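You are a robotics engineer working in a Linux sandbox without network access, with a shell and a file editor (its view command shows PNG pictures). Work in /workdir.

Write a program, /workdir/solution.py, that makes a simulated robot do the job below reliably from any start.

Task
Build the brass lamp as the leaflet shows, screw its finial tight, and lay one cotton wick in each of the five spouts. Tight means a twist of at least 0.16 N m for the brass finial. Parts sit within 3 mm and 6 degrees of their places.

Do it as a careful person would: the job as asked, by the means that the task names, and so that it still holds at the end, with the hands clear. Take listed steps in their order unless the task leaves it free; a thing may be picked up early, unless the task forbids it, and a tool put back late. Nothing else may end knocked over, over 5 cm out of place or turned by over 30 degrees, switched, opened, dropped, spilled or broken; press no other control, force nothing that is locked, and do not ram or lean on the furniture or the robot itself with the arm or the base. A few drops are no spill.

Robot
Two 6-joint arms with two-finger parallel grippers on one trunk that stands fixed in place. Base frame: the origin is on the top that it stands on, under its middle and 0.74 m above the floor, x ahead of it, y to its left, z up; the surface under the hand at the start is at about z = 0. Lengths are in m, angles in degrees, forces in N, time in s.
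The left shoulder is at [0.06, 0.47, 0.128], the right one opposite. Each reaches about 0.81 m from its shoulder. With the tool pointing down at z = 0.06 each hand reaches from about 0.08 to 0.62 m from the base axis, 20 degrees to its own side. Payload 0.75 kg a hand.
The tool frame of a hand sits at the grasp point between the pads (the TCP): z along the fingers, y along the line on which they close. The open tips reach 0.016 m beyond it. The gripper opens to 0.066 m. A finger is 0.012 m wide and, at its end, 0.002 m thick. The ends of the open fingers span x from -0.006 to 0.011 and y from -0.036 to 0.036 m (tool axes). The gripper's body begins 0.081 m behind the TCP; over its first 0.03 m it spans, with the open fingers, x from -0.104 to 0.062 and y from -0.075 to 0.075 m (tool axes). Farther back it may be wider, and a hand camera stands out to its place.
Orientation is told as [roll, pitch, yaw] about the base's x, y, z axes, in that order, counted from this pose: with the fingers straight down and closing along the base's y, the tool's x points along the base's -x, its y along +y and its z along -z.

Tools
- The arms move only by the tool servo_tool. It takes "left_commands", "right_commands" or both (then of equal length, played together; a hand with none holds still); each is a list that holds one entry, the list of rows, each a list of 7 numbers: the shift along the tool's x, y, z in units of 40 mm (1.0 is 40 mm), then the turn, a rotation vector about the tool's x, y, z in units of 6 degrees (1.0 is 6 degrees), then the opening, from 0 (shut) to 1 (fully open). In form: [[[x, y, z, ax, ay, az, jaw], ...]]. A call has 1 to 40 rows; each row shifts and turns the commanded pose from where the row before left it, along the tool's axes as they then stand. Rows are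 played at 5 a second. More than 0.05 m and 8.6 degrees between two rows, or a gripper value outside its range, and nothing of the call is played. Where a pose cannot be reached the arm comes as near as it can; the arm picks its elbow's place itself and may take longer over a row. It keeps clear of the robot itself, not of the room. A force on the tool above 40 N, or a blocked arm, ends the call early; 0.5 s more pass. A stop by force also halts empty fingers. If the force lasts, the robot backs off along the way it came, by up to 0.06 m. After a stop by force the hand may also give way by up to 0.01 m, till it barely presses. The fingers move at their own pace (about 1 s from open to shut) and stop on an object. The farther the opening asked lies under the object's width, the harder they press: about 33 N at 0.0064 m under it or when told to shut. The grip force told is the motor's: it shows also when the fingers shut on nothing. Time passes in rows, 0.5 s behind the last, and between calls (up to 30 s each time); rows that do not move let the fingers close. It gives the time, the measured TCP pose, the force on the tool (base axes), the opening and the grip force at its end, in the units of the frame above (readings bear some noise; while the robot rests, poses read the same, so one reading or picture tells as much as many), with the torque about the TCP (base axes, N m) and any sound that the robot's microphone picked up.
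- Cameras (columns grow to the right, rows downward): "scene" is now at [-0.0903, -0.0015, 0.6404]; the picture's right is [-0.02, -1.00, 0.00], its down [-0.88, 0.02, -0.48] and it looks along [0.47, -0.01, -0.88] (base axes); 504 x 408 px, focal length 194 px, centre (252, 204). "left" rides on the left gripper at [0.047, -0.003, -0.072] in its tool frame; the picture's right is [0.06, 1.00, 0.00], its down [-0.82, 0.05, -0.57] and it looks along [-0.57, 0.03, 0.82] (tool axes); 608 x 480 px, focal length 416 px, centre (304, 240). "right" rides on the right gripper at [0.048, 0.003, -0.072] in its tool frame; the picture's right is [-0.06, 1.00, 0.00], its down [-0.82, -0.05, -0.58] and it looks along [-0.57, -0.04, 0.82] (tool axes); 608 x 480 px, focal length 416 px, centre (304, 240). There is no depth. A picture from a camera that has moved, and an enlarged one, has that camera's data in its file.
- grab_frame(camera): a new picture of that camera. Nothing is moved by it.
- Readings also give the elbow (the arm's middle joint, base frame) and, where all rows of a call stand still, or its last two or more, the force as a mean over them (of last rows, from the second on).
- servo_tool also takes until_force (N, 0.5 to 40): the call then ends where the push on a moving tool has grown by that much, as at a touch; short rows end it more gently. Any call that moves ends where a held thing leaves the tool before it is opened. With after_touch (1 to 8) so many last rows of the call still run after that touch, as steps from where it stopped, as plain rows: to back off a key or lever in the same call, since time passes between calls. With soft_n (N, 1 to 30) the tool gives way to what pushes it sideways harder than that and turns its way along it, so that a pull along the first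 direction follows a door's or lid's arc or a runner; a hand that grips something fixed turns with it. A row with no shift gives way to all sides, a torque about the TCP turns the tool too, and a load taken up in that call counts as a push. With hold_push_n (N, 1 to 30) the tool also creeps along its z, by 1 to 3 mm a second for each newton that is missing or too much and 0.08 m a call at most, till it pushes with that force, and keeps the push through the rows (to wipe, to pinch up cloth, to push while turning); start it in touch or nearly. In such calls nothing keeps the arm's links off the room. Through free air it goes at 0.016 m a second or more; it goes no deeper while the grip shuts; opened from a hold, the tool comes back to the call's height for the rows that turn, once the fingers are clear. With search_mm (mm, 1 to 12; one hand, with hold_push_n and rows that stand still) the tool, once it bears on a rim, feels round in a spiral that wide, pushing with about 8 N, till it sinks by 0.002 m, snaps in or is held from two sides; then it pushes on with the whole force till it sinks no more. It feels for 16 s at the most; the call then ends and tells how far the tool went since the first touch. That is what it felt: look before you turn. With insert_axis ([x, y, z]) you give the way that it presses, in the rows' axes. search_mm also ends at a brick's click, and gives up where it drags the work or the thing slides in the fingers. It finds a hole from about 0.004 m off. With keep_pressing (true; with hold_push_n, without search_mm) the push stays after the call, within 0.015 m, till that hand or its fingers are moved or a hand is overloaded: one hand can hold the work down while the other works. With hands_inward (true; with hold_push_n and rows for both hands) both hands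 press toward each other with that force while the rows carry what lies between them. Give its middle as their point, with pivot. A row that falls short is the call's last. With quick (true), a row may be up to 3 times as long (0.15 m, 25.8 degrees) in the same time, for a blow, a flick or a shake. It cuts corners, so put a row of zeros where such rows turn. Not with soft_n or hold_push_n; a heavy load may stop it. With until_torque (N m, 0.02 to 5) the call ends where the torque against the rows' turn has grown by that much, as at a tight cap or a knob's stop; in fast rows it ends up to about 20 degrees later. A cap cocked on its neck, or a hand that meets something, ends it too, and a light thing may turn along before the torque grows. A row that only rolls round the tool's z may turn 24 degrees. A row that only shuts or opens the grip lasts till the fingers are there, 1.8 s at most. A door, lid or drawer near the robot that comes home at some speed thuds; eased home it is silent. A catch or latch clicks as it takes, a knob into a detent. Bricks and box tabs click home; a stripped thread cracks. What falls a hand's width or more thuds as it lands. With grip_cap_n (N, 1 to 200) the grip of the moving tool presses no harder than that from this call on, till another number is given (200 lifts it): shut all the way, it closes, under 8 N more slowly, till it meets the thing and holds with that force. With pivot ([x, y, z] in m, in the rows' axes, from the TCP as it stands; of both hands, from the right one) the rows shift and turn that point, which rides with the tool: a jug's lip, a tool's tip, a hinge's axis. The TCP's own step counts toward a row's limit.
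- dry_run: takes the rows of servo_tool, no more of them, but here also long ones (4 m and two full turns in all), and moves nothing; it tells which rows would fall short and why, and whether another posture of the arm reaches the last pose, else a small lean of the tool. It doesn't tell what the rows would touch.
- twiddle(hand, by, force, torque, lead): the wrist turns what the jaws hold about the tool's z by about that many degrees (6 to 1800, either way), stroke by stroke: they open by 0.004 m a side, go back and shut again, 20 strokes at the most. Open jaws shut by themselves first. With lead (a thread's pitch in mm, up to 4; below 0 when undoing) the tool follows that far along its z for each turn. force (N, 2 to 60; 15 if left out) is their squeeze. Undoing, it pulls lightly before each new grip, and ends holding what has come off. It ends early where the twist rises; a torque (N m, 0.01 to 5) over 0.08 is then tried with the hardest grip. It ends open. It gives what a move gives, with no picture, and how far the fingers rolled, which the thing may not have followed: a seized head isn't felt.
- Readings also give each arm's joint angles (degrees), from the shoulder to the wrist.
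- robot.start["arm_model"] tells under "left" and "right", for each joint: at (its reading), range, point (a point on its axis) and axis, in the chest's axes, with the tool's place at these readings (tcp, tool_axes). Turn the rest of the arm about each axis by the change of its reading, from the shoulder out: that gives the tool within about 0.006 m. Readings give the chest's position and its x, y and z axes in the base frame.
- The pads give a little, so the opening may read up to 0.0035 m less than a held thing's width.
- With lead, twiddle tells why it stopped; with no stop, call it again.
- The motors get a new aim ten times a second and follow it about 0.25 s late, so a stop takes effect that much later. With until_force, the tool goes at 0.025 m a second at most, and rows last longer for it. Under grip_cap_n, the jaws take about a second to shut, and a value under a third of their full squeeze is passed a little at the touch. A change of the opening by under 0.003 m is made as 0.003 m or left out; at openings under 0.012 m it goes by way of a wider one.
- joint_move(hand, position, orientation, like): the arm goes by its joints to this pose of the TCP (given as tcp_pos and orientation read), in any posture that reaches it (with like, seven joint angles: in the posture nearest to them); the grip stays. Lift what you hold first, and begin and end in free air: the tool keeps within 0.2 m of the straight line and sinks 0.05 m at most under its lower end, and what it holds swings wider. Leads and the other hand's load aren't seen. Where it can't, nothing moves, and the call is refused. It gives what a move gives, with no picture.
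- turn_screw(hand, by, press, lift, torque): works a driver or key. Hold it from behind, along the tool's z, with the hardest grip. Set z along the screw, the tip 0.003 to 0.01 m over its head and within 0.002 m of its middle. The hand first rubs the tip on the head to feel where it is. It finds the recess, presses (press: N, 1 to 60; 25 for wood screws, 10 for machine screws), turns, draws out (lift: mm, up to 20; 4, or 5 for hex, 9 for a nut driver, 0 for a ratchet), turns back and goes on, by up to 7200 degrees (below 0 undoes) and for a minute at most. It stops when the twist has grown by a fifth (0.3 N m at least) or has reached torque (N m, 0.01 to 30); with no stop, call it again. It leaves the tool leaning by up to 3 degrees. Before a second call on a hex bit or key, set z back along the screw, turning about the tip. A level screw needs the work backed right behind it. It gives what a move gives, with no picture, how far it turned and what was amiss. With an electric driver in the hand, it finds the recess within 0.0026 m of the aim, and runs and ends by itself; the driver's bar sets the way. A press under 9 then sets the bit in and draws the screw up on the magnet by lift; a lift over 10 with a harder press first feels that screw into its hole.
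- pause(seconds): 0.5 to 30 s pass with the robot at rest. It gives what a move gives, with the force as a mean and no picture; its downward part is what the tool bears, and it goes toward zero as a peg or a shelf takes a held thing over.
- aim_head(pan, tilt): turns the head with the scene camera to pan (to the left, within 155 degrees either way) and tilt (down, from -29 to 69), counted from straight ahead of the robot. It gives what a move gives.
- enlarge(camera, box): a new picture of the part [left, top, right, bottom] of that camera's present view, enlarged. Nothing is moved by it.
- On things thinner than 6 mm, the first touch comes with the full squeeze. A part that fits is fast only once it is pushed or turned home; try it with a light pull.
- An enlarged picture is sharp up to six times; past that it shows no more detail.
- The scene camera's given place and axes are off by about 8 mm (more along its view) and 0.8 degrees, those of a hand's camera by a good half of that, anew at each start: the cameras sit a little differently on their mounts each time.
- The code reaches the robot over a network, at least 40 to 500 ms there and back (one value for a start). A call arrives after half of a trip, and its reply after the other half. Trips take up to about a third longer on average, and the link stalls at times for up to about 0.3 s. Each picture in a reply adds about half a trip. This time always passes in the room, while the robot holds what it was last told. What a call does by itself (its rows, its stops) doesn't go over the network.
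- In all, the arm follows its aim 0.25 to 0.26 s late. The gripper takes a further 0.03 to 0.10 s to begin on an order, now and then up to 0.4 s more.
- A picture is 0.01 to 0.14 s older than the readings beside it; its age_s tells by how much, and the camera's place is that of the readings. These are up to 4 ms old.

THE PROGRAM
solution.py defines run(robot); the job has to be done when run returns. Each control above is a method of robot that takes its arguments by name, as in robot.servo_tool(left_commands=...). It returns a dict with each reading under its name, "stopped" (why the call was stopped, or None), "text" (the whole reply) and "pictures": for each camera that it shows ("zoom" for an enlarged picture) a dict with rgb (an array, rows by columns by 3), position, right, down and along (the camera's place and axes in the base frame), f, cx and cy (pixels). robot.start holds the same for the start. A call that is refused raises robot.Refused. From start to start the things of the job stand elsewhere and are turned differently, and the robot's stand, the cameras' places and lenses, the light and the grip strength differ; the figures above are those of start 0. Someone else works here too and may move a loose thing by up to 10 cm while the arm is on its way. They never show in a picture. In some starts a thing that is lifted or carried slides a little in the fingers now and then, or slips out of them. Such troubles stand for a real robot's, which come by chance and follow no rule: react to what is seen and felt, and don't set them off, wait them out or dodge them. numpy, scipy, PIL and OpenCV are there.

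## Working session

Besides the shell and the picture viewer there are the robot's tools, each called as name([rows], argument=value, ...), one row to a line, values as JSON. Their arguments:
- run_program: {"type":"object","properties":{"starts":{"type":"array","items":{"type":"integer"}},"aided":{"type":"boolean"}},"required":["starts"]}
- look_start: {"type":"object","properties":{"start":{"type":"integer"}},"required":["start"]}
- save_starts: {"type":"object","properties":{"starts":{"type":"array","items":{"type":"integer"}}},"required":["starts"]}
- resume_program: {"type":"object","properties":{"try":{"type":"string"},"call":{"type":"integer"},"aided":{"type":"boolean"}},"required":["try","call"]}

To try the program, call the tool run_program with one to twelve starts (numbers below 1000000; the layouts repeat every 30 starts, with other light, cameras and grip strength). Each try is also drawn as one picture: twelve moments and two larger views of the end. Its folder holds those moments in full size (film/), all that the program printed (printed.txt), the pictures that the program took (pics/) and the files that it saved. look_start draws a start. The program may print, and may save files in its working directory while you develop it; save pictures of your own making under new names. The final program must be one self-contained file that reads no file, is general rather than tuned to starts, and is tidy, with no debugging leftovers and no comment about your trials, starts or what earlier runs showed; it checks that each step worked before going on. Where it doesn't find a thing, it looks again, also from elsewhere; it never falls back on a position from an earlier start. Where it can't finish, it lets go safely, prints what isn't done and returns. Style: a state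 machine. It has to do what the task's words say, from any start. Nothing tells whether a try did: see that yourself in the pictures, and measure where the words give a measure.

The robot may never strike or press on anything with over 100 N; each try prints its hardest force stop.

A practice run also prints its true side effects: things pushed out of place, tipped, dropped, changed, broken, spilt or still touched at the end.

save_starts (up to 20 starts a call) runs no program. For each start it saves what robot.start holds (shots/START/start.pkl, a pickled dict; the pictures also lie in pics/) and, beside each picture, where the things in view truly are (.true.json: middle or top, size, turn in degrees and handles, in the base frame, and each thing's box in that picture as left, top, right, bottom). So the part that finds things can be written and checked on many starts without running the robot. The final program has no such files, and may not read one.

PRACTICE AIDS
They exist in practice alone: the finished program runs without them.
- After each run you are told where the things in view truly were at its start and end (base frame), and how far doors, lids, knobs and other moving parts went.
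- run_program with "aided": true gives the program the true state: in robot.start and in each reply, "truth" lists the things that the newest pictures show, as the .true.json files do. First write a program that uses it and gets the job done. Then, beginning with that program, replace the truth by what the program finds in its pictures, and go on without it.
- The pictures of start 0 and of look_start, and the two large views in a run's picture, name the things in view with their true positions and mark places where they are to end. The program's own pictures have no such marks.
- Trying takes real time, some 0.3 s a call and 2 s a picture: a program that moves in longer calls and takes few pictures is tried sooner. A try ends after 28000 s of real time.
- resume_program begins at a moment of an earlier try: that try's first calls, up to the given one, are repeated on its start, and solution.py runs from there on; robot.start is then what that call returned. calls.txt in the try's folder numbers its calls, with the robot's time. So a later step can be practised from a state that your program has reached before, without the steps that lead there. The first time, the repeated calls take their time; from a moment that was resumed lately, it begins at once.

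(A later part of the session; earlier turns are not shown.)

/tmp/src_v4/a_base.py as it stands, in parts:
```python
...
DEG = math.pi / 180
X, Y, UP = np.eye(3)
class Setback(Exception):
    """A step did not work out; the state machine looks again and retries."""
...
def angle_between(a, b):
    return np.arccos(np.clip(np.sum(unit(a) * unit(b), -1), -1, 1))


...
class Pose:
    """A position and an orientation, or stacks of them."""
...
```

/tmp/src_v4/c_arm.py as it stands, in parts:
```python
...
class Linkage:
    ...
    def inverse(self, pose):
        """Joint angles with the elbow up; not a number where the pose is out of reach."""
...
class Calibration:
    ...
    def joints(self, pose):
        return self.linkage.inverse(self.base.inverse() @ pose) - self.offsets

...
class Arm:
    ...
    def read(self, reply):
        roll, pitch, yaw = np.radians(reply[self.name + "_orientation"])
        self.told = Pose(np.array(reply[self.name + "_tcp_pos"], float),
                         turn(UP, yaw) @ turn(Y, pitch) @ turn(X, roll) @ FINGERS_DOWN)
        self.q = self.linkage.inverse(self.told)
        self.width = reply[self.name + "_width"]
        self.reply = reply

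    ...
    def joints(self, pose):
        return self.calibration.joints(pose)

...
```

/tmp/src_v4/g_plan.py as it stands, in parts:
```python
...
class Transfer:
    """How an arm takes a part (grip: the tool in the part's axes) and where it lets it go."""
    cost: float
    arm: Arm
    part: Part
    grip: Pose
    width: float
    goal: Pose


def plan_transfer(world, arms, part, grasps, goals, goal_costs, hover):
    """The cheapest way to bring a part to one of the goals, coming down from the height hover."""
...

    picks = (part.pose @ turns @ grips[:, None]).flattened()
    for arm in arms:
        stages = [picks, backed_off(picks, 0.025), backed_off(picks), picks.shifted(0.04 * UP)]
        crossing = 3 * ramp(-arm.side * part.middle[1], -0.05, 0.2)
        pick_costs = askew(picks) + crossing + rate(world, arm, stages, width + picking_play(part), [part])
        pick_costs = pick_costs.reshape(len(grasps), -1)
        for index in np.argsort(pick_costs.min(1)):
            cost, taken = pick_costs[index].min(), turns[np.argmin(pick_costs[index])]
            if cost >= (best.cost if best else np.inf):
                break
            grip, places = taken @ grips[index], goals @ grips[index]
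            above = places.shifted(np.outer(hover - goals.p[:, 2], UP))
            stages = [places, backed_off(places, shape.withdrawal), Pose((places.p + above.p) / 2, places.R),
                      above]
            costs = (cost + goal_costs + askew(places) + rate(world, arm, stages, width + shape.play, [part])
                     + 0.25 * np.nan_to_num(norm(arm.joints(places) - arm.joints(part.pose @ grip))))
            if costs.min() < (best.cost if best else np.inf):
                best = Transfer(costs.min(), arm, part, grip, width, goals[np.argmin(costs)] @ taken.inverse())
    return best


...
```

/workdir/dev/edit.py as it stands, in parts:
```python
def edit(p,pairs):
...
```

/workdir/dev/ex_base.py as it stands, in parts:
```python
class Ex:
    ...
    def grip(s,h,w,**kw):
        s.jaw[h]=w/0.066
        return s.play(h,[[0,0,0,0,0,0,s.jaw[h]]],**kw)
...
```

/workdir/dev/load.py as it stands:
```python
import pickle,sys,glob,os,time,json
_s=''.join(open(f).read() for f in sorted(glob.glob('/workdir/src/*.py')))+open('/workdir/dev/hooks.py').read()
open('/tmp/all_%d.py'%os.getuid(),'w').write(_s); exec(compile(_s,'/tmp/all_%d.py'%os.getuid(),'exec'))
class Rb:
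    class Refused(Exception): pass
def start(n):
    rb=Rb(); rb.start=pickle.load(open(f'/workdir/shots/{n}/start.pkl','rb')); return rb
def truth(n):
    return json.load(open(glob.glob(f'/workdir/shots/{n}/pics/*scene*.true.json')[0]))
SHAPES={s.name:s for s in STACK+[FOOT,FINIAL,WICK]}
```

```bash
cd /workdir; sed -n 1,400p src/i_job.py
```

```text
# ---------------------------------------------------------------------------- the job

class Estimate:
    """The uncertainty of a level offset or lean that is seen from one side at a time."""

    def __init__(self, doubt, noise):
        self.covariance, self.noise = np.diag([doubt, doubt, 0]) ** 2, noise

    def correction(self, aside, surprise):
        """What to add, when the value along aside was seen to be greater than thought by surprise."""
        gain = self.covariance @ aside / (aside @ self.covariance @ aside + self.noise ** 2)
        self.covariance = self.covariance - np.outer(gain, aside) @ self.covariance
        return gain * surprise

    def age(self):
        self.covariance = self.covariance + np.diag([1, 1, 0]) * (2 * self.noise) ** 2

    def worst(self):
        """The direction in which it is least known, and the doubt that way."""
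        values, vectors = np.linalg.eigh(self.covariance)
        return vectors[:, 2] * np.sign(vectors[:, 2] @ heading(1.0)), math.sqrt(values[2])


class Job(Rig):
    """The state machine. Each state does one step, checks it and returns the next state."""
    PATIENCE, INSPECTIONS, TIME_LIMIT = 7, 5, 2700
    HOVER = 5 * MM
    # Depths under the rod's tip at which a piece is checked on its way down.
    DEPTHS = np.array([6.5, 17.5, 29, 41, 55, 75, 100, 125, 150, 175, 200]) * MM
    # The finial seats after about six turns: it runs freely till the first angle and is home by the second.
    FREE_TURN, FULL_TURN, SHORT_STROKE = 1980 * DEG, 2700 * DEG, 45 * DEG

    def __init__(self, robot):
        super().__init__(robot)
        self.plan = self.placing = self.offset = self.lean = self.missing = None
        self.setbacks = self.detours = self.inspections = 0
        self.stroke, self.turned, self.twists = None, 0.0, []
        self.screwed = self.tight = self.dish_found = self.inspected = False

    def run(self, state):
        while state:
            snap(self, state.__name__)  # dev
            try:
                state = state()
            except (Setback, self.robot.Refused, ValueError) as setback:
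                print("Setback:", setback)
                if isinstance(setback, ValueError): print(traceback.format_exc())  # dev
                self.setbacks += 1
                state = self.recover if self.setbacks < self.PATIENCE + 4 else None
        self.report()

    @property
    def hopeless(self):
        time = max(arm.reply["time"] for arm in self.arms.values())
        return self.setbacks >= self.PATIENCE or time > self.TIME_LIMIT

    def note_progress(self):
        self.setbacks = self.detours = 0
        for arm in self.arms.values():
            arm.shunned.clear()

    def finish(self):
        if self.world:
            self.clear_hands()
        return None

    def report(self):
        world = self.world
        undone = [f"the {shape.name} isn't on the lamp" for shape in SEATS if not (world and world.placed(shape))]
        if not self.tight:
            undone.append("the finial wasn't felt to be tight")
        empty = len(world.empty_seats()) if world and world.placed(DISH) else 5
        if empty or not self.inspected:
            undone.append(f"{empty} of the spouts have no wick in place" if empty else "the wicks aren't checked")
        print("Not done: " + "; ".join(undone) + "." if undone else "The lamp is built.")

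    # -------- getting to know the room

    def orient(self):
        """Finds the board and takes the hands out of the head camera's view."""
        self.world = World(self.find_board())
        for arm in self.arms.values():
            inward = unit(flat(arm.linkage.shoulder - arm.pose.p))
            arm.jump(arm.joints(arm.pose.shifted(0.025 * UP + 0.04 * inward)))
            self.park(arm)
        self.world = World(self.find_board())
        return self.survey

    def survey(self):
        """Finds the foot and all loose parts from the head."""
        world = self.world
        self.clear_hands()
        pictures = [self.look("scene", world.board.at([-0.03, y, BOARD_TOP]), 0.17) for y in (0, 0.18, -0.18)]
        self.find_foot(pictures[0])
        world.loose = [part for part in world.loose if part.in_dish]
        for shapes in ([DISH], [shape for shape in SEATS if shape is not DISH]):
            world.loose += recognise(pictures, [shape for shape in shapes if not world.placed(shape)], world,
                                     world.parts)
        for picture in pictures:
            self.note_wicks(picture)
        wicks = [part.middle for part in world.loose if part.shape is WICK]
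        if world.rails is None and wicks:
            world.rails = flat(world.on_board(np.median(wicks, 0)))
        for part in [world.foot] + world.loose:  # dev
            log("  ", part.shape.name, part.middle / MM, angle_between(part.pose.axis, UP) / DEG, part.score)  # dev
        return self.calibrate_arms

    def find_foot(self, picture):
        world = self.world
        if world.foot:
            screen = np.vstack([moved_balls(part.pose, part.shape.balls()) for part in world.built]
                               or np.zeros((1, 4)))
            prior = spread(np.array([10, 10, 0.3]) * MM, 0.2 * DEG)
            fit = fit_part(FOOT, picture, world.foot.pose, prior, 12 * MM, screen)
            log("foot again", fit.support, fit.count, (fit.pose.p - world.foot.pose.p) / MM)  # dev
            if fit.support > 0.5:
                return world.move_lamp(fit.pose.p)
        found = recognise([picture], [FOOT], world)
        if not found:
            raise Setback("the lamp's foot isn't in sight")
        world.move_lamp(found[0].pose.p)

    def note_wicks(self, picture):
        for wick in find_wicks(picture, self.world):
            if all(norm(wick.middle - part.middle) > 0.008 for part in self.world.loose):
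                self.world.loose.append(wick)

    def calibrate_arms(self):
        for arm in self.arms.values():
            if not arm.calibrated:
                self.calibrate(arm)
                self.park(arm)
        self.room = 0.02
        return self.choose

    def search(self):
        """Looks for the missing part with the hands' cameras, all over the work area."""
        world, shape = self.world, self.missing
        for arm in self.arms.values():
            for x, y in ((0.05, 0.18), (-0.1, 0.2), (-0.16, 0.05), (0.1, 0.03), (0, 0.34)):
                goal = plan_view(world, arm, world.board.at([x, y * arm.side, 0]), (-25, -10), (0.26, 0.32))
                if goal is None:
                    continue
                arm.jaw = FULL_OPENING
                self.travel(arm, goal)
                picture = self.look(arm.name)
                if shape is WICK:
                    self.note_wicks(picture)
                else:
                    world.loose += recognise([picture], [shape], world, world.parts)
                if any(part.shape is shape for part in world.loose):
                    return self.choose
            self.park(arm)
        if world.doubtful:
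            print(f"The {shape.name} is nowhere else, so it is taken to be on the rod.")
            world.confirm()
            return self.choose
        self.setbacks += 2
        raise Setback(f"the {shape.name} is nowhere to be seen")

    # -------- choosing the next step

    def choose(self):
        """Finds the leaflet's next step and plans it."""
        world = self.world
        if self.hopeless:
            return self.finish
        shape = next((shape for shape in SEATS if not world.placed(shape)), WICK)
        parts = sorted((part for part in world.loose if part.shape is shape), key=lambda part: -part.middle[1])
        if shape is WICK:
            if not self.screwed:
                return self.reach_finial
            if not self.dish_found:
                return self.find_dish
            if not world.empty_seats() or not (parts or self.inspected):
                return self.inspect
        if not parts:
            self.missing = shape
            return self.search
        world.doubtful = None
        ways = {WICK: self.wick_ways, FINIAL: self.finial_ways}.get(shape, self.piece_ways)
        for self.plan, self.placing in ways(*parts):
            if self.plan:
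                log("plan", shape.name, self.placing.__name__, self.plan.arm.name, self.plan.cost, "tilt", angle_between(self.plan.grip.axis, -UP) / DEG, "goal", (self.plan.goal.p - world.rod(SEATS.get(shape, 0))) / MM, np.degrees(self.plan.arm.joints(self.plan.part.pose @ self.plan.grip)).round(), np.degrees(self.plan.arm.joints(self.plan.goal @ self.plan.grip)).round())  # dev
                return self.pick
        raise Setback(f"neither hand can take the {shape.name}")

    def piece_ways(self, part):
        """Straight to the rod, or else first to a place from which that can be done."""
        arms = self.arms.values()
        yield plan_threading(self.world, arms, part), self.thread
        yield plan_standing(self.world, arms, part), self.set_down
        yield plan_laying(self.world, arms, part), self.set_down

    def finial_ways(self, part):
        arms = self.arms.values()
        strokes = plan_strokes(self.world, arms, [part])
        for self.stroke in strokes[:4]:
            yield plan_screwing(self.world, self.stroke, part), self.start_finial
        for stroke in strokes[:1]:
            yield plan_standing(self.world, arms, part, stroke.arm), self.set_down
            yield plan_laying(self.world, arms, part, stroke.arm), self.set_down

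    def wick_ways(self, *wicks):
        """A wick that lies amiss goes to the nearest spout; else the spouts are filled from the left."""
        world, arms = self.world, self.arms.values()
        for wick in wicks:
            if wick.in_dish:
                seat = min(world.empty_seats(), key=lambda seat: norm(seat.at(WICK.middle) - wick.middle))
                yield plan_wick(world, arms, wick, seat), self.lay_wick
        wicks = [wick for wick in wicks if not wick.in_dish]
        seat = max(world.empty_seats(),
                   key=lambda seat: norm(seat.at(WICK.middle) - self.arms["right"].linkage.shoulder))
        for wick in wicks:
            yield plan_wick(world, arms, wick, seat), self.lay_wick
        taker = min(arms, key=lambda arm: norm(seat.at(WICK.middle) - arm.linkage.shoulder))
        for wick in wicks:
            yield plan_laying(world, arms, wick, taker), self.set_down

    # -------- taking and putting

    def pick(self):
        """Has a last look at the part from close by, grips it and lifts it."""
        plan, world = self.plan, self.world
        arm, part, shape = plan.arm, plan.part, plan.part.shape
        arm.jaw = min(plan.width + picking_play(part), FULL_OPENING)
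        self.travel(arm, arm.joints(backed_off(part.pose @ plan.grip)))
        part.pose = self.look_closely(arm, part)
        grasp = part.pose @ plan.grip
        arm.glide(backed_off(grasp, 0.012), still=1)
        if arm.settle(grasp, (1.2 if shape is WICK else 1.6) * MM) > 3 * MM:
            arm.shunned.append(arm.q)
            raise Setback(f"the fingers don't get round the {shape.name}")
        arm.set_jaw(0.0)
        log("closed", arm.width / MM, plan.width / MM, arm.reply[arm.name + "_grip_force"])  # dev
        world.loose.remove(part)
        off_centre = arm.pose.inverse().at(grasp.at(FINGERTIP)) * Y
        arm.held = Part(shape, (arm.pose.inverse() @ part.pose).shifted(-off_centre))
        self.check_grip(arm)
        arm.glide(arm.pose.shifted(0.04 * UP))
        self.check_load(arm)
        return self.placing

    def look_closely(self, arm, part):
        """The pose of a loose part as this hand's camera finds it."""
        shape = part.shape
        if part.in_dish:
            self.sight_dish(arm, part.middle)
            return part.pose.shifted(arm.bias)
        picture = self.look(arm.name, part.middle, max(shape.radius, shape.height / 2) + 0.015)
        if shape is WICK:
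            for wick in find_wicks(picture, self.world):
                log("close look", (wick.middle - part.middle) / MM, angle_between(wick.pose.axis, part.pose.axis) / DEG)  # dev
                axis = wick.pose.axis * np.sign(wick.pose.axis @ part.pose.axis)
                if norm(wick.middle - part.middle) < 0.01 and angle_between(axis, part.pose.axis) < 15 * DEG:
                    return Pose(wick.middle - axis * WICK.height / 2, swing(part.pose.axis, axis) @ part.pose.R)
        else:
            seen = fit_resting(shape, picture, part.pose, self.world, 5 * MM)
            log("close look", seen.score, seen.pose.minus(part.pose)[:3] / MM, seen.pose.minus(part.pose)[3:] / DEG)  # dev
            if seen.score > 0.6:
                return seen.pose
        arm.shunned.append(arm.joints(part.pose @ self.plan.grip))
        raise Setback(f"the {shape.name} isn't seen where it was")

    def check_grip(self, arm):
        if not 0.8 * self.plan.width - 2.5 * MM < arm.width < self.plan.width + 5 * MM:
            raise Setback(f"the {arm.held.shape.name} isn't in the fingers as it should be")

    def check_load(self, arm):
        """Checks the grip, and sees how a brass part sits in the fingers now."""
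        self.check_grip(arm)
        shape, pose = arm.held.shape, arm.load_pose
        if shape is WICK:
            return
        picture = self.look(arm.name, pose.at(shape.middle), max(shape.radius, shape.height / 2) + 0.015)
        fits = [fit_part(shape, picture, pose, spread(search * MM, 2 * search * DEG), 1.5 * search * MM,
                         self.hand_screen(arm)) for search in (2, 6)]
        swung = angle_between(fits[1].pose.axis, pose.axis)
        fit = fits[int(fits[1].support > fits[0].support + 0.08 + 0.3 * swung)]
        twist = fit.pose.minus(pose)  # dev
        log("in hand", "%.2f %.2f" % (fits[0].support, fits[1].support), fit.count, twist[:3] @ arm.pose.R / MM, twist[3:] @ arm.pose.R / DEG, arm.width / MM)  # dev
        keep(picture=picture, shape=shape.name, pose=arm.load_pose, fit=fit.pose, screen=self.hand_screen(arm), kind="load")  # dev
        if fit.support > 0.35 + 0.3 * angle_between(fit.pose.axis, pose.axis):
            arm.held.pose = arm.pose.inverse() @ fit.pose

    def carry(self, arm, tool):
        self.travel(arm, arm.joints(tool), 0.03)
        self.check_load(arm)

    def let_go(self, arm):
        shape = arm.held.shape
        arm.set_jaw(min(max(self.plan.width, arm.width) + shape.play, FULL_OPENING), 2)
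        arm.held = None
        self.draw_back(arm, shape.withdrawal)

    def draw_back(self, arm, distance):
        """Draws the fingers back by that distance, or as far as the arm can."""
        path = arm.joints(backed_off(arm.pose, distance * np.linspace(0.1, 1, 10)[:, None]))
        path = path[np.cumprod(arm.linkage.allows(path)) > 0]
        if len(path):
            arm.follow(arm.timed(path, 0.015))

    def set_down(self):
        """Puts the held part on the board."""
        plan, world, arm = self.plan, self.world, self.plan.arm
        shape = arm.held.shape
        self.carry(arm, (plan.goal @ plan.grip).shifted(0.04 * UP))
        now = arm.load_pose
        goal = Pose(plan.goal.p, swing(now.axis, plan.goal.axis) @ now.R)
        tool = goal @ arm.held.pose.inverse()
        arm.glide(tool.shifted(0.006 * UP), still=1)
        arm.glide(tool.shifted(-1.5 * MM * UP), 0.003, still=1, touching=True)
        self.let_go(arm)
        world.loose.append(Part(shape, goal))
        self.detours += 1
        if self.detours > 3:
            raise Setback(f"the {shape.name} is still awkward to take")
        return self.choose

    # -------- lining up with the rod

    def over_rod(self, arm, height, aside=0.0):
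        """The tool's pose that has the held part upright on the rod's line, its foot at that height."""
        now = arm.load_pose
        place = Pose(self.world.rod(height) + arm.bias + aside, swing(now.axis, UP) @ now.R)
        return place @ arm.held.pose.inverse()

    def hover(self, arm, height, aside=0.0, tolerance=0.7 * MM):
        arm.settle(self.over_rod(arm, height, aside), np.array([tolerance, tolerance, 3 * MM]),
                   arm.held.pose.p, tries=3)

    def take_watch(self, arm, tools, wanted):
        """Moves the other hand to where it sees the held part and the rod's tip."""
        watcher, held = self.other(arm), arm.held
        balls = [arm_balls(arm, arm.joints(tool), min(arm.width + held.shape.play, FULL_OPENING), held)
                 for tool in [arm.pose] + tools]
        slopes = (8, 16) if self.world.placed(DISH) else (-7, 0) if held.shape is DISH else (-7, 0, 8)
        goal = plan_watching(self.world, watcher, slopes, arm.load_pose.apply(held.shape.rings(12).reshape(-1, 3)),
                             np.vstack(balls), self.hand_screen(arm), wanted)
        watcher.jaw = FULL_OPENING
        self.travel(watcher, goal)

    def sight_load(self, arm, watcher):
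        """Corrects the rod's place and the held part's lean by one camera's view of both."""
        world, shape = self.world, arm.held.shape
        lowest = max(ROD_TOP - 0.035, SEATS[shape] + (13 if shape is SLEEVE else 1) * MM)
        highest = arm.load_pose.p[2] + min(shape.height, 0.045)
        picture = self.look(watcher.name, world.rod((lowest + highest) / 2),
                            max((highest - lowest) / 2, shape.radius * 0.9) + 0.008)
        pose, rod, screen = arm.load_pose, world.rod(0) + watcher.bias, self.hand_screen(*{arm, watcher})
        fit = fit_part(shape, picture, pose.shifted(watcher.bias - arm.bias), spread(2.5 * MM, 4 * DEG), 5 * MM,
                       screen)
        eye = fit.pose.inverse().at(picture.pose.p)
        covered = shape.radius * max(eye[2] - ROD_TOP + fit.pose.p[2], 0) / norm(eye[:2])
        aside, offset, strength = rod_offset(
            picture, rod, (lowest, min(ROD_TOP - 2 * MM, fit.pose.p[2] - covered - MM)), 5 * MM, screen)
        miss = (fit.pose.p - rod) @ aside - offset
        log("  sight", watcher.name, "sup %.2f n %d" % (fit.support, fit.count), "rod %.2f %.3f" % (offset / MM, strength), "miss %.2f (model %.2f) lean %.1f (%.1f)" % (miss / MM, (pose.p - world.rod(0) - arm.bias) @ aside / MM, fit.pose.axis @ aside / DEG, pose.axis @ aside / DEG), "dz %.1f" % ((fit.pose.p - pose.p)[2] / MM), aside[:2])  # dev
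        keep(picture=picture, shape=shape.name, pose=pose, fit=fit.pose, rod=rod, screen=screen, kind="sight")  # dev
        if fit.support < 0.3 or fit.count < 20 or strength < 0.05:
            if watcher is not arm:
                watcher.shunned.append(watcher.q)
            return
        arm.bias = arm.bias - self.offset.correction(aside, miss - (pose.p - world.rod(0) - arm.bias) @ aside)
        if watcher is not arm:
            watcher.bias = watcher.bias + offset * aside
            axis = pose.axis + self.lean.correction(aside, (fit.pose.axis - pose.axis) @ aside)
            arm.held.pose = arm.pose.inverse() @ Pose(pose.p, swing(pose.axis, axis) @ pose.R)

    def present(self, arm):
        goal = self.plan.goal @ self.plan.grip
        self.carry(arm, goal.shifted((ROD_TOP + 0.02 - self.plan.goal.p[2]) * UP + arm.bias))

    def line_up(self, arm, later):
        """Holds the part just over the rod, lined up from two sides; later are tool poses to keep free."""
        self.offset, self.lean = Estimate(3 * MM, 0.25 * MM), Estimate(2 * DEG, 0.4 * DEG)
        self.hover(arm, ROD_TOP + 0.011, tolerance=2 * MM)
        if arm.held.shape is not DISH and norm(flat(arm.calibration.camera(arm.q).p - arm.load_pose.p)) > 0.022:
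            self.sight_load(arm, arm)
        for _ in range(4):
            direction, doubt = self.offset.worst()
            if doubt < 0.75 * MM:
                break
            self.take_watch(arm, later, direction * (np.trace(self.offset.covariance) < 1.9 * doubt ** 2))
            self.sight_load(arm, self.other(arm))
        if self.offset.worst()[1] > 2.5 * MM:
            raise Setback(f"the {arm.held.shape.name} and the rod aren't seen well enough")
        log("aligned", arm.bias / MM, self.offset.worst(), "lean", arm.load_pose.axis[:2] / DEG)  # dev
        self.hover(arm, ROD_TOP + self.HOVER)

    def wiggle(self, arm):
        """Presses the caught part down lightly and tugs it to one side after another; tells if it gave."""
        caught = arm.load_pose.p[2]
        sides = self.random.uniform(0, 2 * math.pi) + 0.8 * math.pi * np.repeat(np.arange(5), 2)
        tugs = np.vstack([2.5 * MM * heading(sides), np.zeros(3)])
        arm.follow(arm.joints(self.over_rod(arm, caught - 4.5 * MM, tugs)), still=1, touching=True)
        log("  wiggled", (arm.load_pose.p - self.world.rod(ROD_TOP) - arm.bias) / MM, "from %.1f" % ((caught - ROD_TOP) / MM))  # dev
        if caught > ROD_TOP - 4 * MM:
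            self.check_load(arm)
        return arm.load_pose.p[2] < caught - 2 * MM
```

```bash
cd /workdir; sed -n 401,770p src/i_job.py
```

```text
    def lift_to(self, arm, height):
        arm.glide(arm.pose.shifted(max(height - arm.load_pose.p[2], MM) * UP), 0.005, touching=True)
        self.check_grip(arm)

    # -------- the pieces on the rod

    def feel_down(self, arm, lowest):
        """Lowers the piece step by step, and tells whether it has got far enough to be let go."""
        catches = 0
        while arm.load_pose.p[2] > lowest + 4 * MM:
            depth = self.DEPTHS[self.DEPTHS > ROD_TOP - arm.load_pose.p[2] + 3 * MM][0]
            height = max(lowest, ROD_TOP - depth)
            arm.glide(self.over_rod(arm, height), 0.003 if depth < 0.05 else 0.006, still=1, touching=True)
            self.check_grip(arm)
            log("  down to %.1f" % ((height - ROD_TOP) / MM), (arm.load_pose.p - self.world.rod(height) - arm.bias) / MM, arm.reply[arm.name + "_contact_force"])  # dev
            if arm.load_pose.p[2] < max(height + 3 * MM, lowest + 4 * MM) or self.wiggle(arm):
                continue
            caught, catches = arm.load_pose.p[2], catches + 1
            if catches == 3:
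                return caught < ROD_TOP - THREAD_LENGTH - 4 * MM
            if caught > ROD_TOP - 4 * MM:
                self.offset.age()
                self.sight_load(arm, self.other(arm))
                self.lift_to(arm, caught + self.HOVER)
                self.hover(arm, caught + self.HOVER)
            else:
                self.lift_to(arm, caught + self.HOVER)
        return True

    def thread(self):
        """Lowers the held piece over the rod to its seat."""
        plan, world, arm = self.plan, self.world, self.plan.arm
        shape, low = arm.held.shape, plan.goal @ plan.grip
        self.present(arm)
        for _ in range(3):
            self.line_up(arm, [low, backed_off(low)])
            if self.feel_down(arm, plan.goal.p[2]):
                break
            self.lift_to(arm, ROD_TOP + 0.012)
            self.check_load(arm)
        else:
            raise Setback(f"the {shape.name} doesn't go down the rod")
        axes = swing(arm.load_pose.axis, UP) @ arm.load_pose.R
        world.doubtful = Part(shape, Pose(world.rod(SEATS[shape]), axes))
        self.let_go(arm)
        return self.choose if self.confirm_seated(arm) else self.check_rod

    def confirm_seated(self, arm):
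        """Counts the doubtful part as built in if this hand's camera sees it on its seat."""
        world, part = self.world, self.world.doubtful
        pose = part.pose.shifted(arm.bias)
        picture = self.look(arm.name, part.middle, max(part.shape.radius, part.shape.height / 2) + 0.02)
        fit = fit_part(part.shape, picture, pose, spread(np.array([1.5, 1.5, 3]) * MM, 1 * DEG), 4 * MM,
                       self.hand_screen(arm), stacked_edge)
        log("seated", fit.support, fit.count, (fit.pose.p - pose.p) / MM)  # dev
        keep(picture=picture, shape=part.shape.name, pose=part.pose, fit=fit.pose, screen=self.hand_screen(arm), kind="seated")  # dev
        if fit.support < 0.36 or fit.count < 20 or norm(fit.pose.p - pose.p) > 6 * MM:
            return False
        world.confirm()
        self.note_progress()
        return True

    def check_rod(self):
        """Looks from the side at whether the doubtful part sits on the rod."""
        world = self.world
        for arm in sorted(self.arms.values(), key=lambda arm: arm is self.plan.arm):
            goal = plan_view(world, arm, world.doubtful.middle, (15, 25, 35), (0.18, 0.23))
            if goal is not None:
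                self.park(self.other(arm))
                arm.jaw = FULL_OPENING
                self.travel(arm, goal)
                if self.confirm_seated(arm):
                    break
        return self.survey

    # -------- the finial

    def about_rod(self, arm, tool, angles):
        centre = Pose(self.world.rod(0) + arm.bias, np.eye(3))
        return centre @ Pose.upright(np.zeros(3), angles) @ centre.inverse() @ tool

    @staticmethod
    def swung(arm, tool):
        """How far the hand is turned about the vertical from that tool pose."""
        return wrap(math.atan2(*arm.pose.R[1::-1, 1]) - math.atan2(*tool.R[1::-1, 1]))

    def swing_round(self, arm, tool, end, step=None, **options):
        """Swings the hand about the rod, till it is that angle from the given tool pose."""
        start = self.swung(arm, tool)
        count = math.ceil(abs(end - start) / (step or self.stroke.step) + 1)
        pace = np.minimum(np.minimum(np.arange(count) + 0.5, count - np.arange(count) - 0.5), 1)
        angles = start + (end - start) * np.cumsum(pace) / pace.sum()
        arm.follow(arm.joints(self.about_rod(arm, tool, angles)), quick=True, **options)

    def tell(self, arm, text):  # dev
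        log("  ", text, ((arm.load_pose.p if arm.held else arm.pose.at(FINGERTIP)) - self.world.rod(ROD_TOP) - arm.bias) / MM, arm.reply[arm.name + "_contact_force"], arm.reply[arm.name + "_moment"], "w %.1f" % (arm.width / MM), true_of(arm.reply, "finial"), true_of(arm.reply, "foot"))  # dev
  # dev
    def take_thread(self, arm):
        """Presses the finial on the rod, turns it on and tells whether it then resists a light pull."""
        arm.glide(self.over_rod(arm, THREAD_START - 2 * MM), 0.003, still=1, touching=True)
        self.tell(arm, "pressed")  # dev
        for _ in range(2):
            if arm.load_pose.p[2] > THREAD_START + 2.5 * MM:
                self.wiggle(arm)
        pressed = self.over_rod(arm, arm.load_pose.p[2] - 2.5 * MM)
        self.swing_round(arm, pressed, -self.stroke.half, touching=True)
        self.tell(arm, "turned on")  # dev
        seated = arm.pose
        arm.glide(seated.shifted(5 * MM * UP), 0.002, still=1, touching=True)
        self.tell(arm, "pulled")  # dev
        self.check_grip(arm)
        if arm.pose.p[2] < seated.p[2] + 2 * MM and arm.load_pose.p[2] < ROD_TOP - 1.5 * MM:
            arm.glide(seated, 0.003, touching=True)
            return True
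        self.lift_to(arm, ROD_TOP + 0.012)
        self.swing_round(arm, pressed.shifted((arm.pose.p - pressed.p) * UP), 0, still=1)
        self.check_load(arm)
        return False

    def start_finial(self):
        """Sets the finial on the rod's tip and turns it till the thread holds it."""
        world, arm, half = self.world, self.plan.arm, self.stroke.half
        sweep = self.about_rod(arm, self.plan.goal @ self.plan.grip, np.linspace(-half, half, 9))
        self.present(arm)
        for _ in range(4):
            self.line_up(arm, [sweep[k] for k in range(9)])
            if self.take_thread(arm):
                break
        else:
            raise Setback("the finial doesn't take the thread")
        world.built.append(Part(FINIAL, Pose.upright(world.rod(THREAD_START))))
        arm.held, self.turned = None, half
        arm.set_jaw(2 * FINIAL.radius + FINIAL.play, 2)
        self.note_progress()
        return self.screw

    def reach_finial(self):
        """Brings an open hand round the finial that sits on the rod."""
        world, finial = self.world, self.world.placed(FINIAL)
        for self.stroke in plan_strokes(world, self.arms.values(), [finial]):
            arm = self.stroke.arm
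            self.park(self.other(arm))
            arm.jaw, self.twists = FULL_OPENING, []
            self.travel(arm, arm.joints(self.stroke.tool(finial.pose.p + arm.bias)), 0.02)
            self.sight_finial(arm)
            arm.set_jaw(2 * FINIAL.radius + FINIAL.play)
            return self.screw
        raise Setback("neither hand can turn the finial")

    def sight_finial(self, arm):
        """Follows the lamp, which may creep while the finial is turned, by this hand's view of it."""
        world, finial = self.world, self.world.placed(FINIAL)
        picture = self.look(arm.name, finial.middle + arm.bias, 0.04)
        pose = finial.pose.shifted(arm.bias)
        fit = fit_part(FINIAL, picture, pose, spread(np.array([2, 2, 0.7]) * MM, 0.3 * DEG), 4 * MM,
                       self.hand_screen(arm), stacked_edge)
        log("  finial seen", fit.support, fit.count, (fit.pose.p - pose.p) / MM, "z %.1f" % (finial.pose.p[2] / MM), world.rod(0) / MM)  # dev
        keep(picture=picture, shape=FINIAL.name, pose=pose, fit=fit.pose, screen=self.hand_screen(arm), kind="finial")  # dev
        if fit.support > 0.35:
            world.move_lamp(world.foot.pose.p + 0.6 * (fit.pose.p - pose.p))

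    def twist_has_risen(self):
        """Whether the last short strokes met clearly more twist than the free ones before them."""
        excess = np.array(self.twists[:1:-1]) - np.median(self.twists[:3])
        return np.sum(excess * np.cumprod(excess > 0.05)) > 0.25

    def screw(self):
        """One stroke: the open fingers swing back, shut on the finial and turn it on.

        Near the seat the strokes are short and alike, so that a rise in their twist stands out.
        """
        world, stroke = self.world, self.stroke
        arm, finial = stroke.arm, world.placed(FINIAL)
        near = self.turned > self.FREE_TURN - self.SHORT_STROKE
        half = min(stroke.half, (self.SHORT_STROKE if near else self.FREE_TURN - self.turned) / 2)
        self.sight_finial(arm)
        tool = stroke.tool(finial.pose.p + arm.bias)
        self.swing_round(arm, tool, half, still=1)
        arm.set_jaw(0.0)
        self.tell(arm, "closed")  # dev
        if abs(arm.width - 2 * FINIAL.radius) > 4 * MM:
            raise Setback("the finial isn't between the fingers")
        try:
            self.swing_round(arm, tool, -half, 10 * DEG if near else None, touching=True)
        finally:
            self.turned += half - self.swung(arm, tool)
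        self.tell(arm, "turned %.0f" % (self.turned / DEG))  # dev
        if near:
            self.twists.append(arm.reply[arm.name + "_moment"][2])
            self.tight = self.twist_has_risen()
        height = THREAD_START - PITCH * self.turned / (2 * math.pi)
        finial.pose = Pose.upright(world.rod(max(height, SEATS[FINIAL])))
        self.screwed = self.tight or self.turned > self.FULL_TURN
        arm.set_jaw(FULL_OPENING if self.screwed else 2 * FINIAL.radius + FINIAL.play, 2)
        if not self.screwed:
            return self.screw
        log("twists", self.twists, self.tight)  # dev
        self.draw_back(arm, 0.06)
        self.note_progress()
        return self.choose

    # -------- the wicks

    def find_dish(self):
        """Finds from the head where the lamp stands now and how the dish is turned on it."""
        world, dish = self.world, self.world.placed(DISH)
        self.clear_hands()
        self.find_foot(self.look("scene", world.foot.middle, 0.12))
        picture = self.look("scene", dish.middle + 0.015 * UP, 0.085)
        prior = spread(np.array([3, 3, 2]) * MM, np.array([0.7, 0.7, 5]) * DEG)
        fits = [fit_part(DISH, picture, dish.pose @ Pose.upright(np.zeros(3), yaw * DEG), prior, 4 * MM,
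                         self.finial_screen()) for yaw in range(-36, 36, 6)]
        fit = max(fits, key=lambda fit: fit.support)
        log("dish from the head", np.array([f.support for f in fits]), fit.pose.minus(dish.pose)[:3] / MM, fit.pose.minus(dish.pose)[3:] / DEG)  # dev
        keep(picture=picture, shape=DISH.name, pose=dish.pose, fit=fit.pose, kind="headdish")  # dev
        if fit.support < 0.35:
            raise Setback("the dish isn't seen well enough")
        dish.pose = Pose(dish.pose.p, swing(fit.pose.axis, UP) @ fit.pose.R)
        self.dish_found = True
        return self.choose

    def finial_screen(self):
        return moved_balls(self.world.placed(FINIAL).pose, FINIAL.balls())

    def fit_dish(self, arm, picture, shift, yaw):
        """The dish in a hand's picture, thought to be that near its expected place and turn."""
        pose = self.world.placed(DISH).pose.shifted(arm.bias)
        prior = spread(shift * np.array([1, 1, 0.6]), np.array([0.4 * DEG, 0.4 * DEG, yaw]))
        screen = np.vstack([self.hand_screen(arm), self.finial_screen()])
        fit = fit_part(DISH, picture, pose, prior, 2 * shift, screen, stacked_edge)
        log("dish", fit.support, fit.count, fit.pose.minus(pose)[:3] / MM, fit.pose.minus(pose)[3:] / DEG, arm.bias / MM)  # dev
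        keep(picture=picture, shape=DISH.name, pose=pose, fit=fit.pose, screen=screen, kind="dish", wick=arm.held and arm.load_pose)  # dev
        return fit

    def sight_dish(self, arm, point):
        """Corrects where this arm finds a point of the dish by its camera's view of the rim."""
        fit = self.fit_dish(arm, self.look(arm.name), 1.5 * MM, 1 * DEG)
        shift = (fit.pose @ self.world.placed(DISH).pose.inverse()).at(point) - point - arm.bias
        if fit.support > 0.55 and fit.count > 12 and norm(shift) < 4.5 * MM:
            arm.bias = arm.bias + 0.8 * shift

    def lay_wick(self):
        """Lines the held wick up with its spout and lets it go just above it."""
        plan, world, arm = self.plan, self.world, self.plan.arm
        self.carry(arm, (plan.goal @ plan.grip).shifted(0.04 * UP + arm.bias))
        self.sight_dish(arm, plan.goal.at(WICK.middle))
        tool = plan.goal.shifted(arm.bias) @ arm.held.pose.inverse()
        arm.settle(tool.shifted(8 * MM * UP), 2 * MM, tries=3)
        arm.settle(tool, np.array([1, 1, 1.5]) * MM, tries=7)
        self.check_grip(arm)
        self.look(arm.name)  # dev
        world.built.append(Part(WICK, plan.goal))
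        self.inspected = False
        self.let_go(arm)
        self.note_progress()
        return self.choose

    def view_wicks(self):
        """The wicks in the dish as a hand sees them from above, trying the other hand if some are missing."""
        world, dish = self.world, self.world.placed(DISH)
        views = [(arm, plan_view(world, arm, dish.middle, (-40, -35, -30), (0.25, 0.27), 0.0))
                 for arm in self.arms.values()]
        best = None
        for arm, goal in sorted((view for view in views if view[1] is not None),
                                key=lambda view: posture_cost(*view)):
            self.park(self.other(arm))
            arm.jaw = FULL_OPENING
            self.travel(arm, goal)
            picture = self.look(arm.name, dish.middle + arm.bias, 0.085)
            fit = self.fit_dish(arm, picture, 4 * MM, 3 * DEG)
            if fit.support > 0.4:
                wicks = [Part(WICK, dish.pose @ pose) for pose in wicks_in_dish(picture, fit.pose)]
                best = max(wicks, best or [], key=len)
                if len(best) >= 5:
                    break
        if best is None:
            raise Setback("the dish isn't seen from above")
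        return best

    def inspect(self):
        """Checks that each wick lies in its spout; those that don't count as loose again."""
        world = self.world
        self.inspections += 1
        wicks, seats = self.view_wicks(), world.placed(DISH).pose @ WICK_SEATS
        world.built = [part for part in world.built if part.shape is not WICK]
        world.loose = [part for part in world.loose if not part.in_dish]
        for wick in wicks:
            seat = seats[np.argmin(norm(seats.at(WICK.middle) - wick.middle))]
            log("  wick off", (wick.middle - seat.at(WICK.middle)) @ seat.R / MM, angle_between(wick.pose.axis, seat.axis) / DEG)  # dev
            fits = (norm(wick.middle - seat.at(WICK.middle)) < 2.1 * MM
                    and angle_between(wick.pose.axis, seat.axis) < 4.5 * DEG)
            (world.built if fits else world.loose).append(wick)
        self.inspected = True
        if not world.empty_seats() or self.inspections >= self.INSPECTIONS:
            return self.finish
        return self.choose if len(wicks) >= 5 else self.survey

    # -------- setbacks

    def recover(self):
        """Gets the hands empty and clear, and starts again from a new look."""
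        world = self.world
        self.dish_found = self.inspected = False
        for arm in self.arms.values():
            arm.read(self.robot.pause(seconds=0.5))
            if arm.held and arm.width < 1.5 * MM:
                self.note_loss(arm)
            if not arm.tracked:
                arm.jump(arm.q)
            if arm.held:
                return self.put_back if self.setbacks < self.PATIENCE + 2 else self.lower_load
            if arm.jaw == 0:
                arm.set_jaw(min(arm.width + 0.014, FULL_OPENING), 2)
            if world and world.gaps(arm_balls(arm, arm.q, arm.width)).min() < 0.015:
                self.draw_back(arm, 0.04)
        if self.hopeless:
            return self.finish
        if not world:
            return self.orient
        world.loose = [part for part in world.loose if not part.in_dish]
        return self.check_rod if world.doubtful else self.survey

    def on_rod_line(self, arm):
        return norm(flat(arm.load_pose.p - self.world.rod(0))) < 0.015

    def note_loss(self, arm):
        """The held part has slipped out; over the rod it may have slid down it."""
        shape = arm.held.shape
        if self.on_rod_line(arm) and shape is not WICK:
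            axes = swing(arm.load_pose.axis, UP) @ arm.load_pose.R
            height = THREAD_START if shape is FINIAL else SEATS[shape]
            self.world.doubtful = Part(shape, Pose(self.world.rod(height), axes))
        arm.held = None

    def put_back(self):
        """Takes the held part off the rod and back to where it came from."""
        plan, world, arm = self.plan, self.world, self.plan.arm
        if self.on_rod_line(arm) and arm.load_pose.p[2] < ROD_TOP + 0.015:
            arm.glide(arm.pose.shifted((ROD_TOP + 0.02 - arm.load_pose.p[2]) * UP), 0.006, touching=True)
        arm.shunned.append(arm.joints(plan.goal @ plan.grip))
        tool = plan.part.pose @ plan.grip
        if norm(arm.pose.p - tool.p) > 0.05:
            self.travel(arm, arm.joints(tool.shifted(0.04 * UP)), 0.03)
        sunk = -world.ground_distance((tool @ arm.held.pose).apply(arm.held.shape.rings().reshape(-1, 3))).min()
        arm.glide(tool.shifted(max(sunk, 0) * UP), 0.005, touching=True)
        self.let_go(arm)
        return self.recover

    def lower_load(self):
        """As a last resort, lowers the held part till something is about to touch, and lets it go."""
        arm = self.plan.arm
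        path = arm.joints(arm.pose.shifted(-np.outer(np.arange(0.003, 0.4, 0.003), UP)))
        path = path[np.cumprod(arm.linkage.allows(path)) > 0]
        if len(path):
            gaps = self.world.gaps(arm_balls(arm, path, arm.width, arm.held)).min((0, 2))
            path = path[np.cumprod(gaps > -arm.held.shape.radius / 4) > 0]
        if len(path):
            arm.follow(arm.timed(path, 0.008), touching=True)
        self.let_go(arm)
        return self.recover


def run(robot):
    job = Job(robot)
    job.run(job.orient)
```

```bash
cd /workdir; cat dev/edit.py; cat dev/t32.py; cat dev/wk.py; cat dev/rec.py; cat dev/hooks.py; ls runs | tail -14
```

```text
def edit(p,pairs):
    p='/workdir/'+p; s=open(p).read()
    for old,new in pairs:
        if isinstance(old,tuple):
            i=s.index(old[0]); j=s.index(old[1],i) if old[1] else len(s); s=s[:i]+new+s[j:]
        else:
            assert s.count(old)==1,(p,old,s.count(old)); s=s.replace(old,new)
    open(p,'w').write(s)
exec(open('/workdir/dev/rec.py').read().split("if __name__")[0])
ims=[];labs=[]
for tag,calls in (('016_start0',[452,455]),('016_start1',[491,494]),('016_start3',[497,500]),('016_start13',[545,548]),('016_start14',[461]),('016_start18',[484]),('016_start22',[470]),('016_start4',[466])):
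    r=Run(tag) 
    for c in calls:
        e=[e for e in r.kept if e['call']==c and e.get('kind')=='dish'][0]; p=r.picture(e['picture'])
        im=p.rgb.astype(np.uint8).copy()
        for pts,n,j in DISH.outline(p,P(e['fit'])):
            for u in p.project(pts): cv2.circle(im,tuple(np.int32(u*8).tolist()),10,(0,255,255),-1,cv2.LINE_AA,3)
        ims.append(im); labs.append(tag[4:]+' %d'%c)
mont(ims,'/workdir/pics/a.png',4,0.75,labs)
"""wk.py RUNFOLDER [call] : wicks relative to the dish from the truth"""
import pickle,sys,glob,numpy as np
def show(T):
    dish=[t for t in T if 'dish' in t['name'].lower() or 'oil' in t['name']]
    f=[t for t in T if 'foot' in t['name']]
    if not f: return
    c=np.array(f[0]['centre'][:2])
    print('  dish',[(d['yaw'],d['tilt']) for d in dish],'foot',f[0]['yaw'],f[0]['centre'])
    for t in T:
        if 'wick' in t['name']:
            v=(np.array(t['centre'][:2])-c)*1000
            if np.linalg.norm(v)<90: print('   r %.1f az %.1f yaw %s tilt %s z %s'%(np.linalg.norm(v),np.degrees(np.arctan2(v[1],v[0])),t['yaw'],t['tilt'],t['foot_top_z']),t.get('size'))
if __name__=='__main__':
    d=pickle.load(open(glob.glob(f'/workdir/runs/{sys.argv[1]}')[0]+'/rec.pkl','rb')); r=d['record']
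    for c in sys.argv[2:]:
        T=r[int(c)-1][2].get('truth') or []; print(c,[t['name'] for t in T][:3]); show(T)
exec(open('/workdir/dev/load.py').read())
sys.path.insert(0,'/workdir/dev')
from mont import mont
from PIL import Image
class Run:
    def __init__(self,tag):
        self.dir=(glob.glob(f'/workdir/runs/{tag}')+glob.glob(f'/workdir/runs/{tag}*'))[0]; d=pickle.load(open(self.dir+'/rec.pkl','rb'))
        self.start,self.record,self.kept,self.state,self.snaps=d['start'],d['record'],d['kept'],d.get('state'),d.get('snaps')
        files=sorted(f for f in glob.glob(self.dir+'/pics/*.png') if not os.path.basename(f).startswith('000'))
        files.sort(key=lambda f:int(os.path.basename(f).split('_')[0]))
        calls=[i+1 for i,r in enumerate(self.record) if not isinstance(r[2],str) and r[2].get('pictures')]
        self.files=dict(zip(calls,files[len(files)-len(calls):]))
    def data(self,call):
        p=dict(list(self.record[call-1][2]['pictures'].values())[0]); p['rgb']=np.array(Image.open(self.files[call]).convert('RGB')); return p
    def picture(self,entry):
        _,call,p,R=entry; pic=Picture(self.data(call)); pic.pose=Pose(p,R); return pic
    def job(self,call=1e9):
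        return thaw(pickle.loads(zlib.decompress([x for x in self.snaps if x[0]<=call][-1][2])),Rb(),{})
    def arms(self):
        rb=Rb(); rb.start=self.start; arms={h:Arm(rb,h) for h in('left','right')}
        for h in arms:
            arms[h].calibration.told_mount=Pose(*self.state['mount'][h]); arms[h].calibration.set(self.state['cal'][h])
        return arms
    def show(self,calls,cols=3,scale=1.0,out='/workdir/pics/a.png'):
        ims=[]
        for c in calls:
            a=self.record[c-1][1]; rgb=self.data(c)['rgb']
            rgb=(255*(rgb/255)**0.75).astype(np.uint8)
            ims.append(rgb if a.get('camera')=='scene' else np.ascontiguousarray(rgb[::-1,::-1]))
        mont(ims,out,cols,scale,['%d %s'%(c,self.record[c-1][1].get('camera')) for c in calls])
P=lambda e:Pose(e[1],e[2])
def draw(p,groups,flip=True,k=1):
    im=cv2.resize((255*(p.rgb/255)**0.7).astype(np.uint8),None,fx=k,fy=k,interpolation=cv2.INTER_CUBIC)
    for pts,n,j in groups:
        for u in p.project(pts): cv2.circle(im,tuple(np.int32((u+0.5)*k*8-4).tolist()),12,(0,255,255) if j is brass_edge else (0,255,0),-1,cv2.LINE_AA,3)
    return np.ascontiguousarray(im[::-1,::-1]) if flip else im
if __name__=='__main__':
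    r=Run(sys.argv[1])
    if len(sys.argv)>2: r.show([int(c) for c in sys.argv[2].split(',')],int(sys.argv[3]) if len(sys.argv)>3 else 3,float(sys.argv[4]) if len(sys.argv)>4 else 1)
    else: print(list(r.files))
def world_of(r):
    s=r.state; W=World(Pose(*s['board'])); W.rails=s['rails']; mk=lambda t:Part(SHAPES[t[0]],Pose(t[1],t[2]))
    W.foot=mk(s['foot']); W.loose=[mk(t) for t in s['loose']]; W.built=[mk(t) for t in s['built']]; return W


import pickle, time, traceback, types, zlib, base64
KEPT, CLOCK, SNAPS = [], [None], []
np.set_printoptions(precision=2, suppress=True, linewidth=220)
def log(*args):
    print("[%3d %5.0f]" % (CLOCK[0].calls, CLOCK[0].time) if CLOCK[0] else "", *[("%.2f" % a if isinstance(a, (float, np.floating)) else a) for a in args])
def _plain(v):
    if isinstance(v, Pose): return ("Pose", v.p, v.R)
    if isinstance(v, Picture): return ("Picture", v.call, v.pose.p, v.pose.R)
    return v
def keep(**entry):
    KEPT.append({k: _plain(v) for k, v in entry.items()} | {"call": CLOCK[0].calls if CLOCK[0] else 0})
def freeze(v, memo):
    if isinstance(v, Shape): return ("@shape", v.name)
    if isinstance(v, types.MethodType): return ("@method", v.__name__)
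    if type(v).__name__ in ("Recorder", "Rb"): return ("@robot",)
    if globals().get(type(v).__name__) is type(v) and hasattr(v, "__dict__"):
        if id(v) in memo: return ("@ref", id(v))
        memo[id(v)] = v
        return ("@obj", id(v), type(v).__name__, {k: freeze(x, memo) for k, x in v.__dict__.items() if k != "rgb"})
    if isinstance(v, dict): return ("@dict", [(freeze(k, memo), freeze(x, memo)) for k, x in v.items() if not (isinstance(k, str) and k in ("pictures", "truth"))])
    if isinstance(v, (list, tuple, set)): return ("@" + type(v).__name__, [freeze(x, memo) for x in v])
    return v
def thaw(v, robot, memo):
    if not isinstance(v, tuple): return v
    if v[0] == "@shape": return next(s for s in [FOOT, WICK, *SEATS] if s.name == v[1])
    if v[0] == "@method": return getattr(next(iter(memo.values())), v[1], None)
    if v[0] == "@robot": return robot
    if v[0] == "@ref": return memo[v[1]]
    if v[0] == "@obj":
        memo[v[1]] = o = object.__new__(globals()[v[2]])
        for k, x in v[3].items(): o.__dict__[k] = thaw(x, robot, memo)
        return o
    if v[0] == "@dict": return {thaw(k, robot, memo): thaw(x, robot, memo) for k, x in v[1]}
    return dict(list=list, tuple=tuple, set=set)[v[0][1:]](thaw(x, robot, memo) for x in v[1])
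def snap(job, label):
    log("STATE", label)
    if CLOCK[0]: SNAPS.append((CLOCK[0].calls, label, zlib.compress(pickle.dumps(freeze(job, {})))))
_init = Picture.__init__
def _picture(self, data):
    _init(self, data); self.call = CLOCK[0].calls if CLOCK[0] else 0
Picture.__init__ = _picture
def true_of(reply, name):
    return [(t["centre"], t["yaw"], t["tilt"], t["foot_top_z"][1]) for t in reply.get("truth") or [] if name in t["name"]]
RESUME = None
class Recorder:
    def __init__(self, robot):
        self.robot, self.start, self.Refused, self.calls, self.time, self.record = robot, robot.start, robot.Refused, 0, 0, []
        if RESUME: self.calls = RESUME[0]; self.record = [("replayed", {}, "replayed")] * RESUME[0]
    def __getattr__(self, name):
        def call(**args):
            self.calls += 1
            try: reply = getattr(self.robot, name)(**args)
            except self.Refused as e:
                self.record.append((name, args, "refused: " + str(e))); raise
            self.time = reply.get("time", self.time)
            slim = dict(reply); slim["pictures"] = {c: {k: v for k, v in p.items() if k != "rgb"} for c, p in reply.get("pictures", {}).items()}
            self.record.append((name, args, slim))
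            if "heard" in reply.get("text", "") or reply.get("stopped"): log("   TEXT", name, [l for l in reply["text"].split("\n") if "heard" in l or "stopped" in l])
            return reply
        return call
def run(robot):
    CLOCK[0] = rec = Recorder(robot)
    try:
        JOB[0] = thaw(pickle.loads(zlib.decompress(base64.b64decode(RESUME[2]))), rec, {}) if RESUME else Job(rec)
        main(JOB[0])
    except Exception:
        print(traceback.format_exc())
    finally:
        snap(JOB[0], "end")
        pickle.dump(dict(start=None if RESUME else robot.start, record=rec.record, kept=KEPT, snaps=SNAPS), open("rec.pkl", "wb"))
JOB = [None]
Job.TIME_LIMIT = 1600
def main(job):
    job.run(getattr(job, RESUME[1])) if RESUME else job.run(job.orient)
015_start4
015_start7
016_start0
016_start1
016_start13
016_start14
016_start18
016_start2
016_start22
016_start27
016_start3
016_start4
016_start5
016_start7
```

```bash
cd /workdir; cat > /tmp/e1.py <<'EOF'
exec(open('/workdir/dev/edit.py').read())
edit('src/g_plan.py',[
('''    """How an arm takes a part (grip: the tool in the part's axes) and where it lets it go."""
    cost: float
    arm: Arm
    part: Part
    grip: Pose
''','''    """How an arm takes a part (grip: the tool in the part's axes) and where it lets it go.

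    start is the part's pose, turned by whichever of its symmetries suits the grip.
    """
    cost: float
    arm: Arm
    part: Part
    start: Pose
    grip: Pose
'''),
('''            cost, taken = pick_costs[index].min(), turns[np.argmin(pick_costs[index])]
''','''            cost, start = pick_costs[index].min(), part.pose @ turns[np.argmin(pick_costs[index])]
'''),
('''            grip, places = taken @ grips[index], goals @ grips[index]
''','''            grip, places = grips[index], goals @ grips[index]
'''),
('''arm.joints(part.pose @ grip))))
''','''arm.joints(start @ grip))))
'''),
('''Transfer(costs.min(), arm, part, grip, width, goals[np.argmin(costs)] @ taken.inverse())''','''Transfer(costs.min(), arm, part, start, grip, width, goals[np.argmin(costs)])'''),
])
edit('src/i_job.py',[
('''        arm, part, shape = plan.arm, plan.part, plan.part.shape
        arm.jaw =''','''        arm, part, shape = plan.arm, plan.part, plan.part.shape
        part.pose = plan.start
        arm.jaw ='''),
('self.plan.arm.joints(self.plan.part.pose @ self.plan.grip)','self.plan.arm.joints(self.plan.start @ self.plan.grip)'),
('''        now = arm.load_pose
        place = Pose(''','''        now = arm.load_pose
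        if angle_between(now.axis, UP) > 30 * DEG:
            raise Setback(f"the {arm.held.shape.name} has swung in the fingers")
        place = Pose('''),
])
EOF
python /tmp/e1.py; python dev/t32.py
```

```text
(no output)
```

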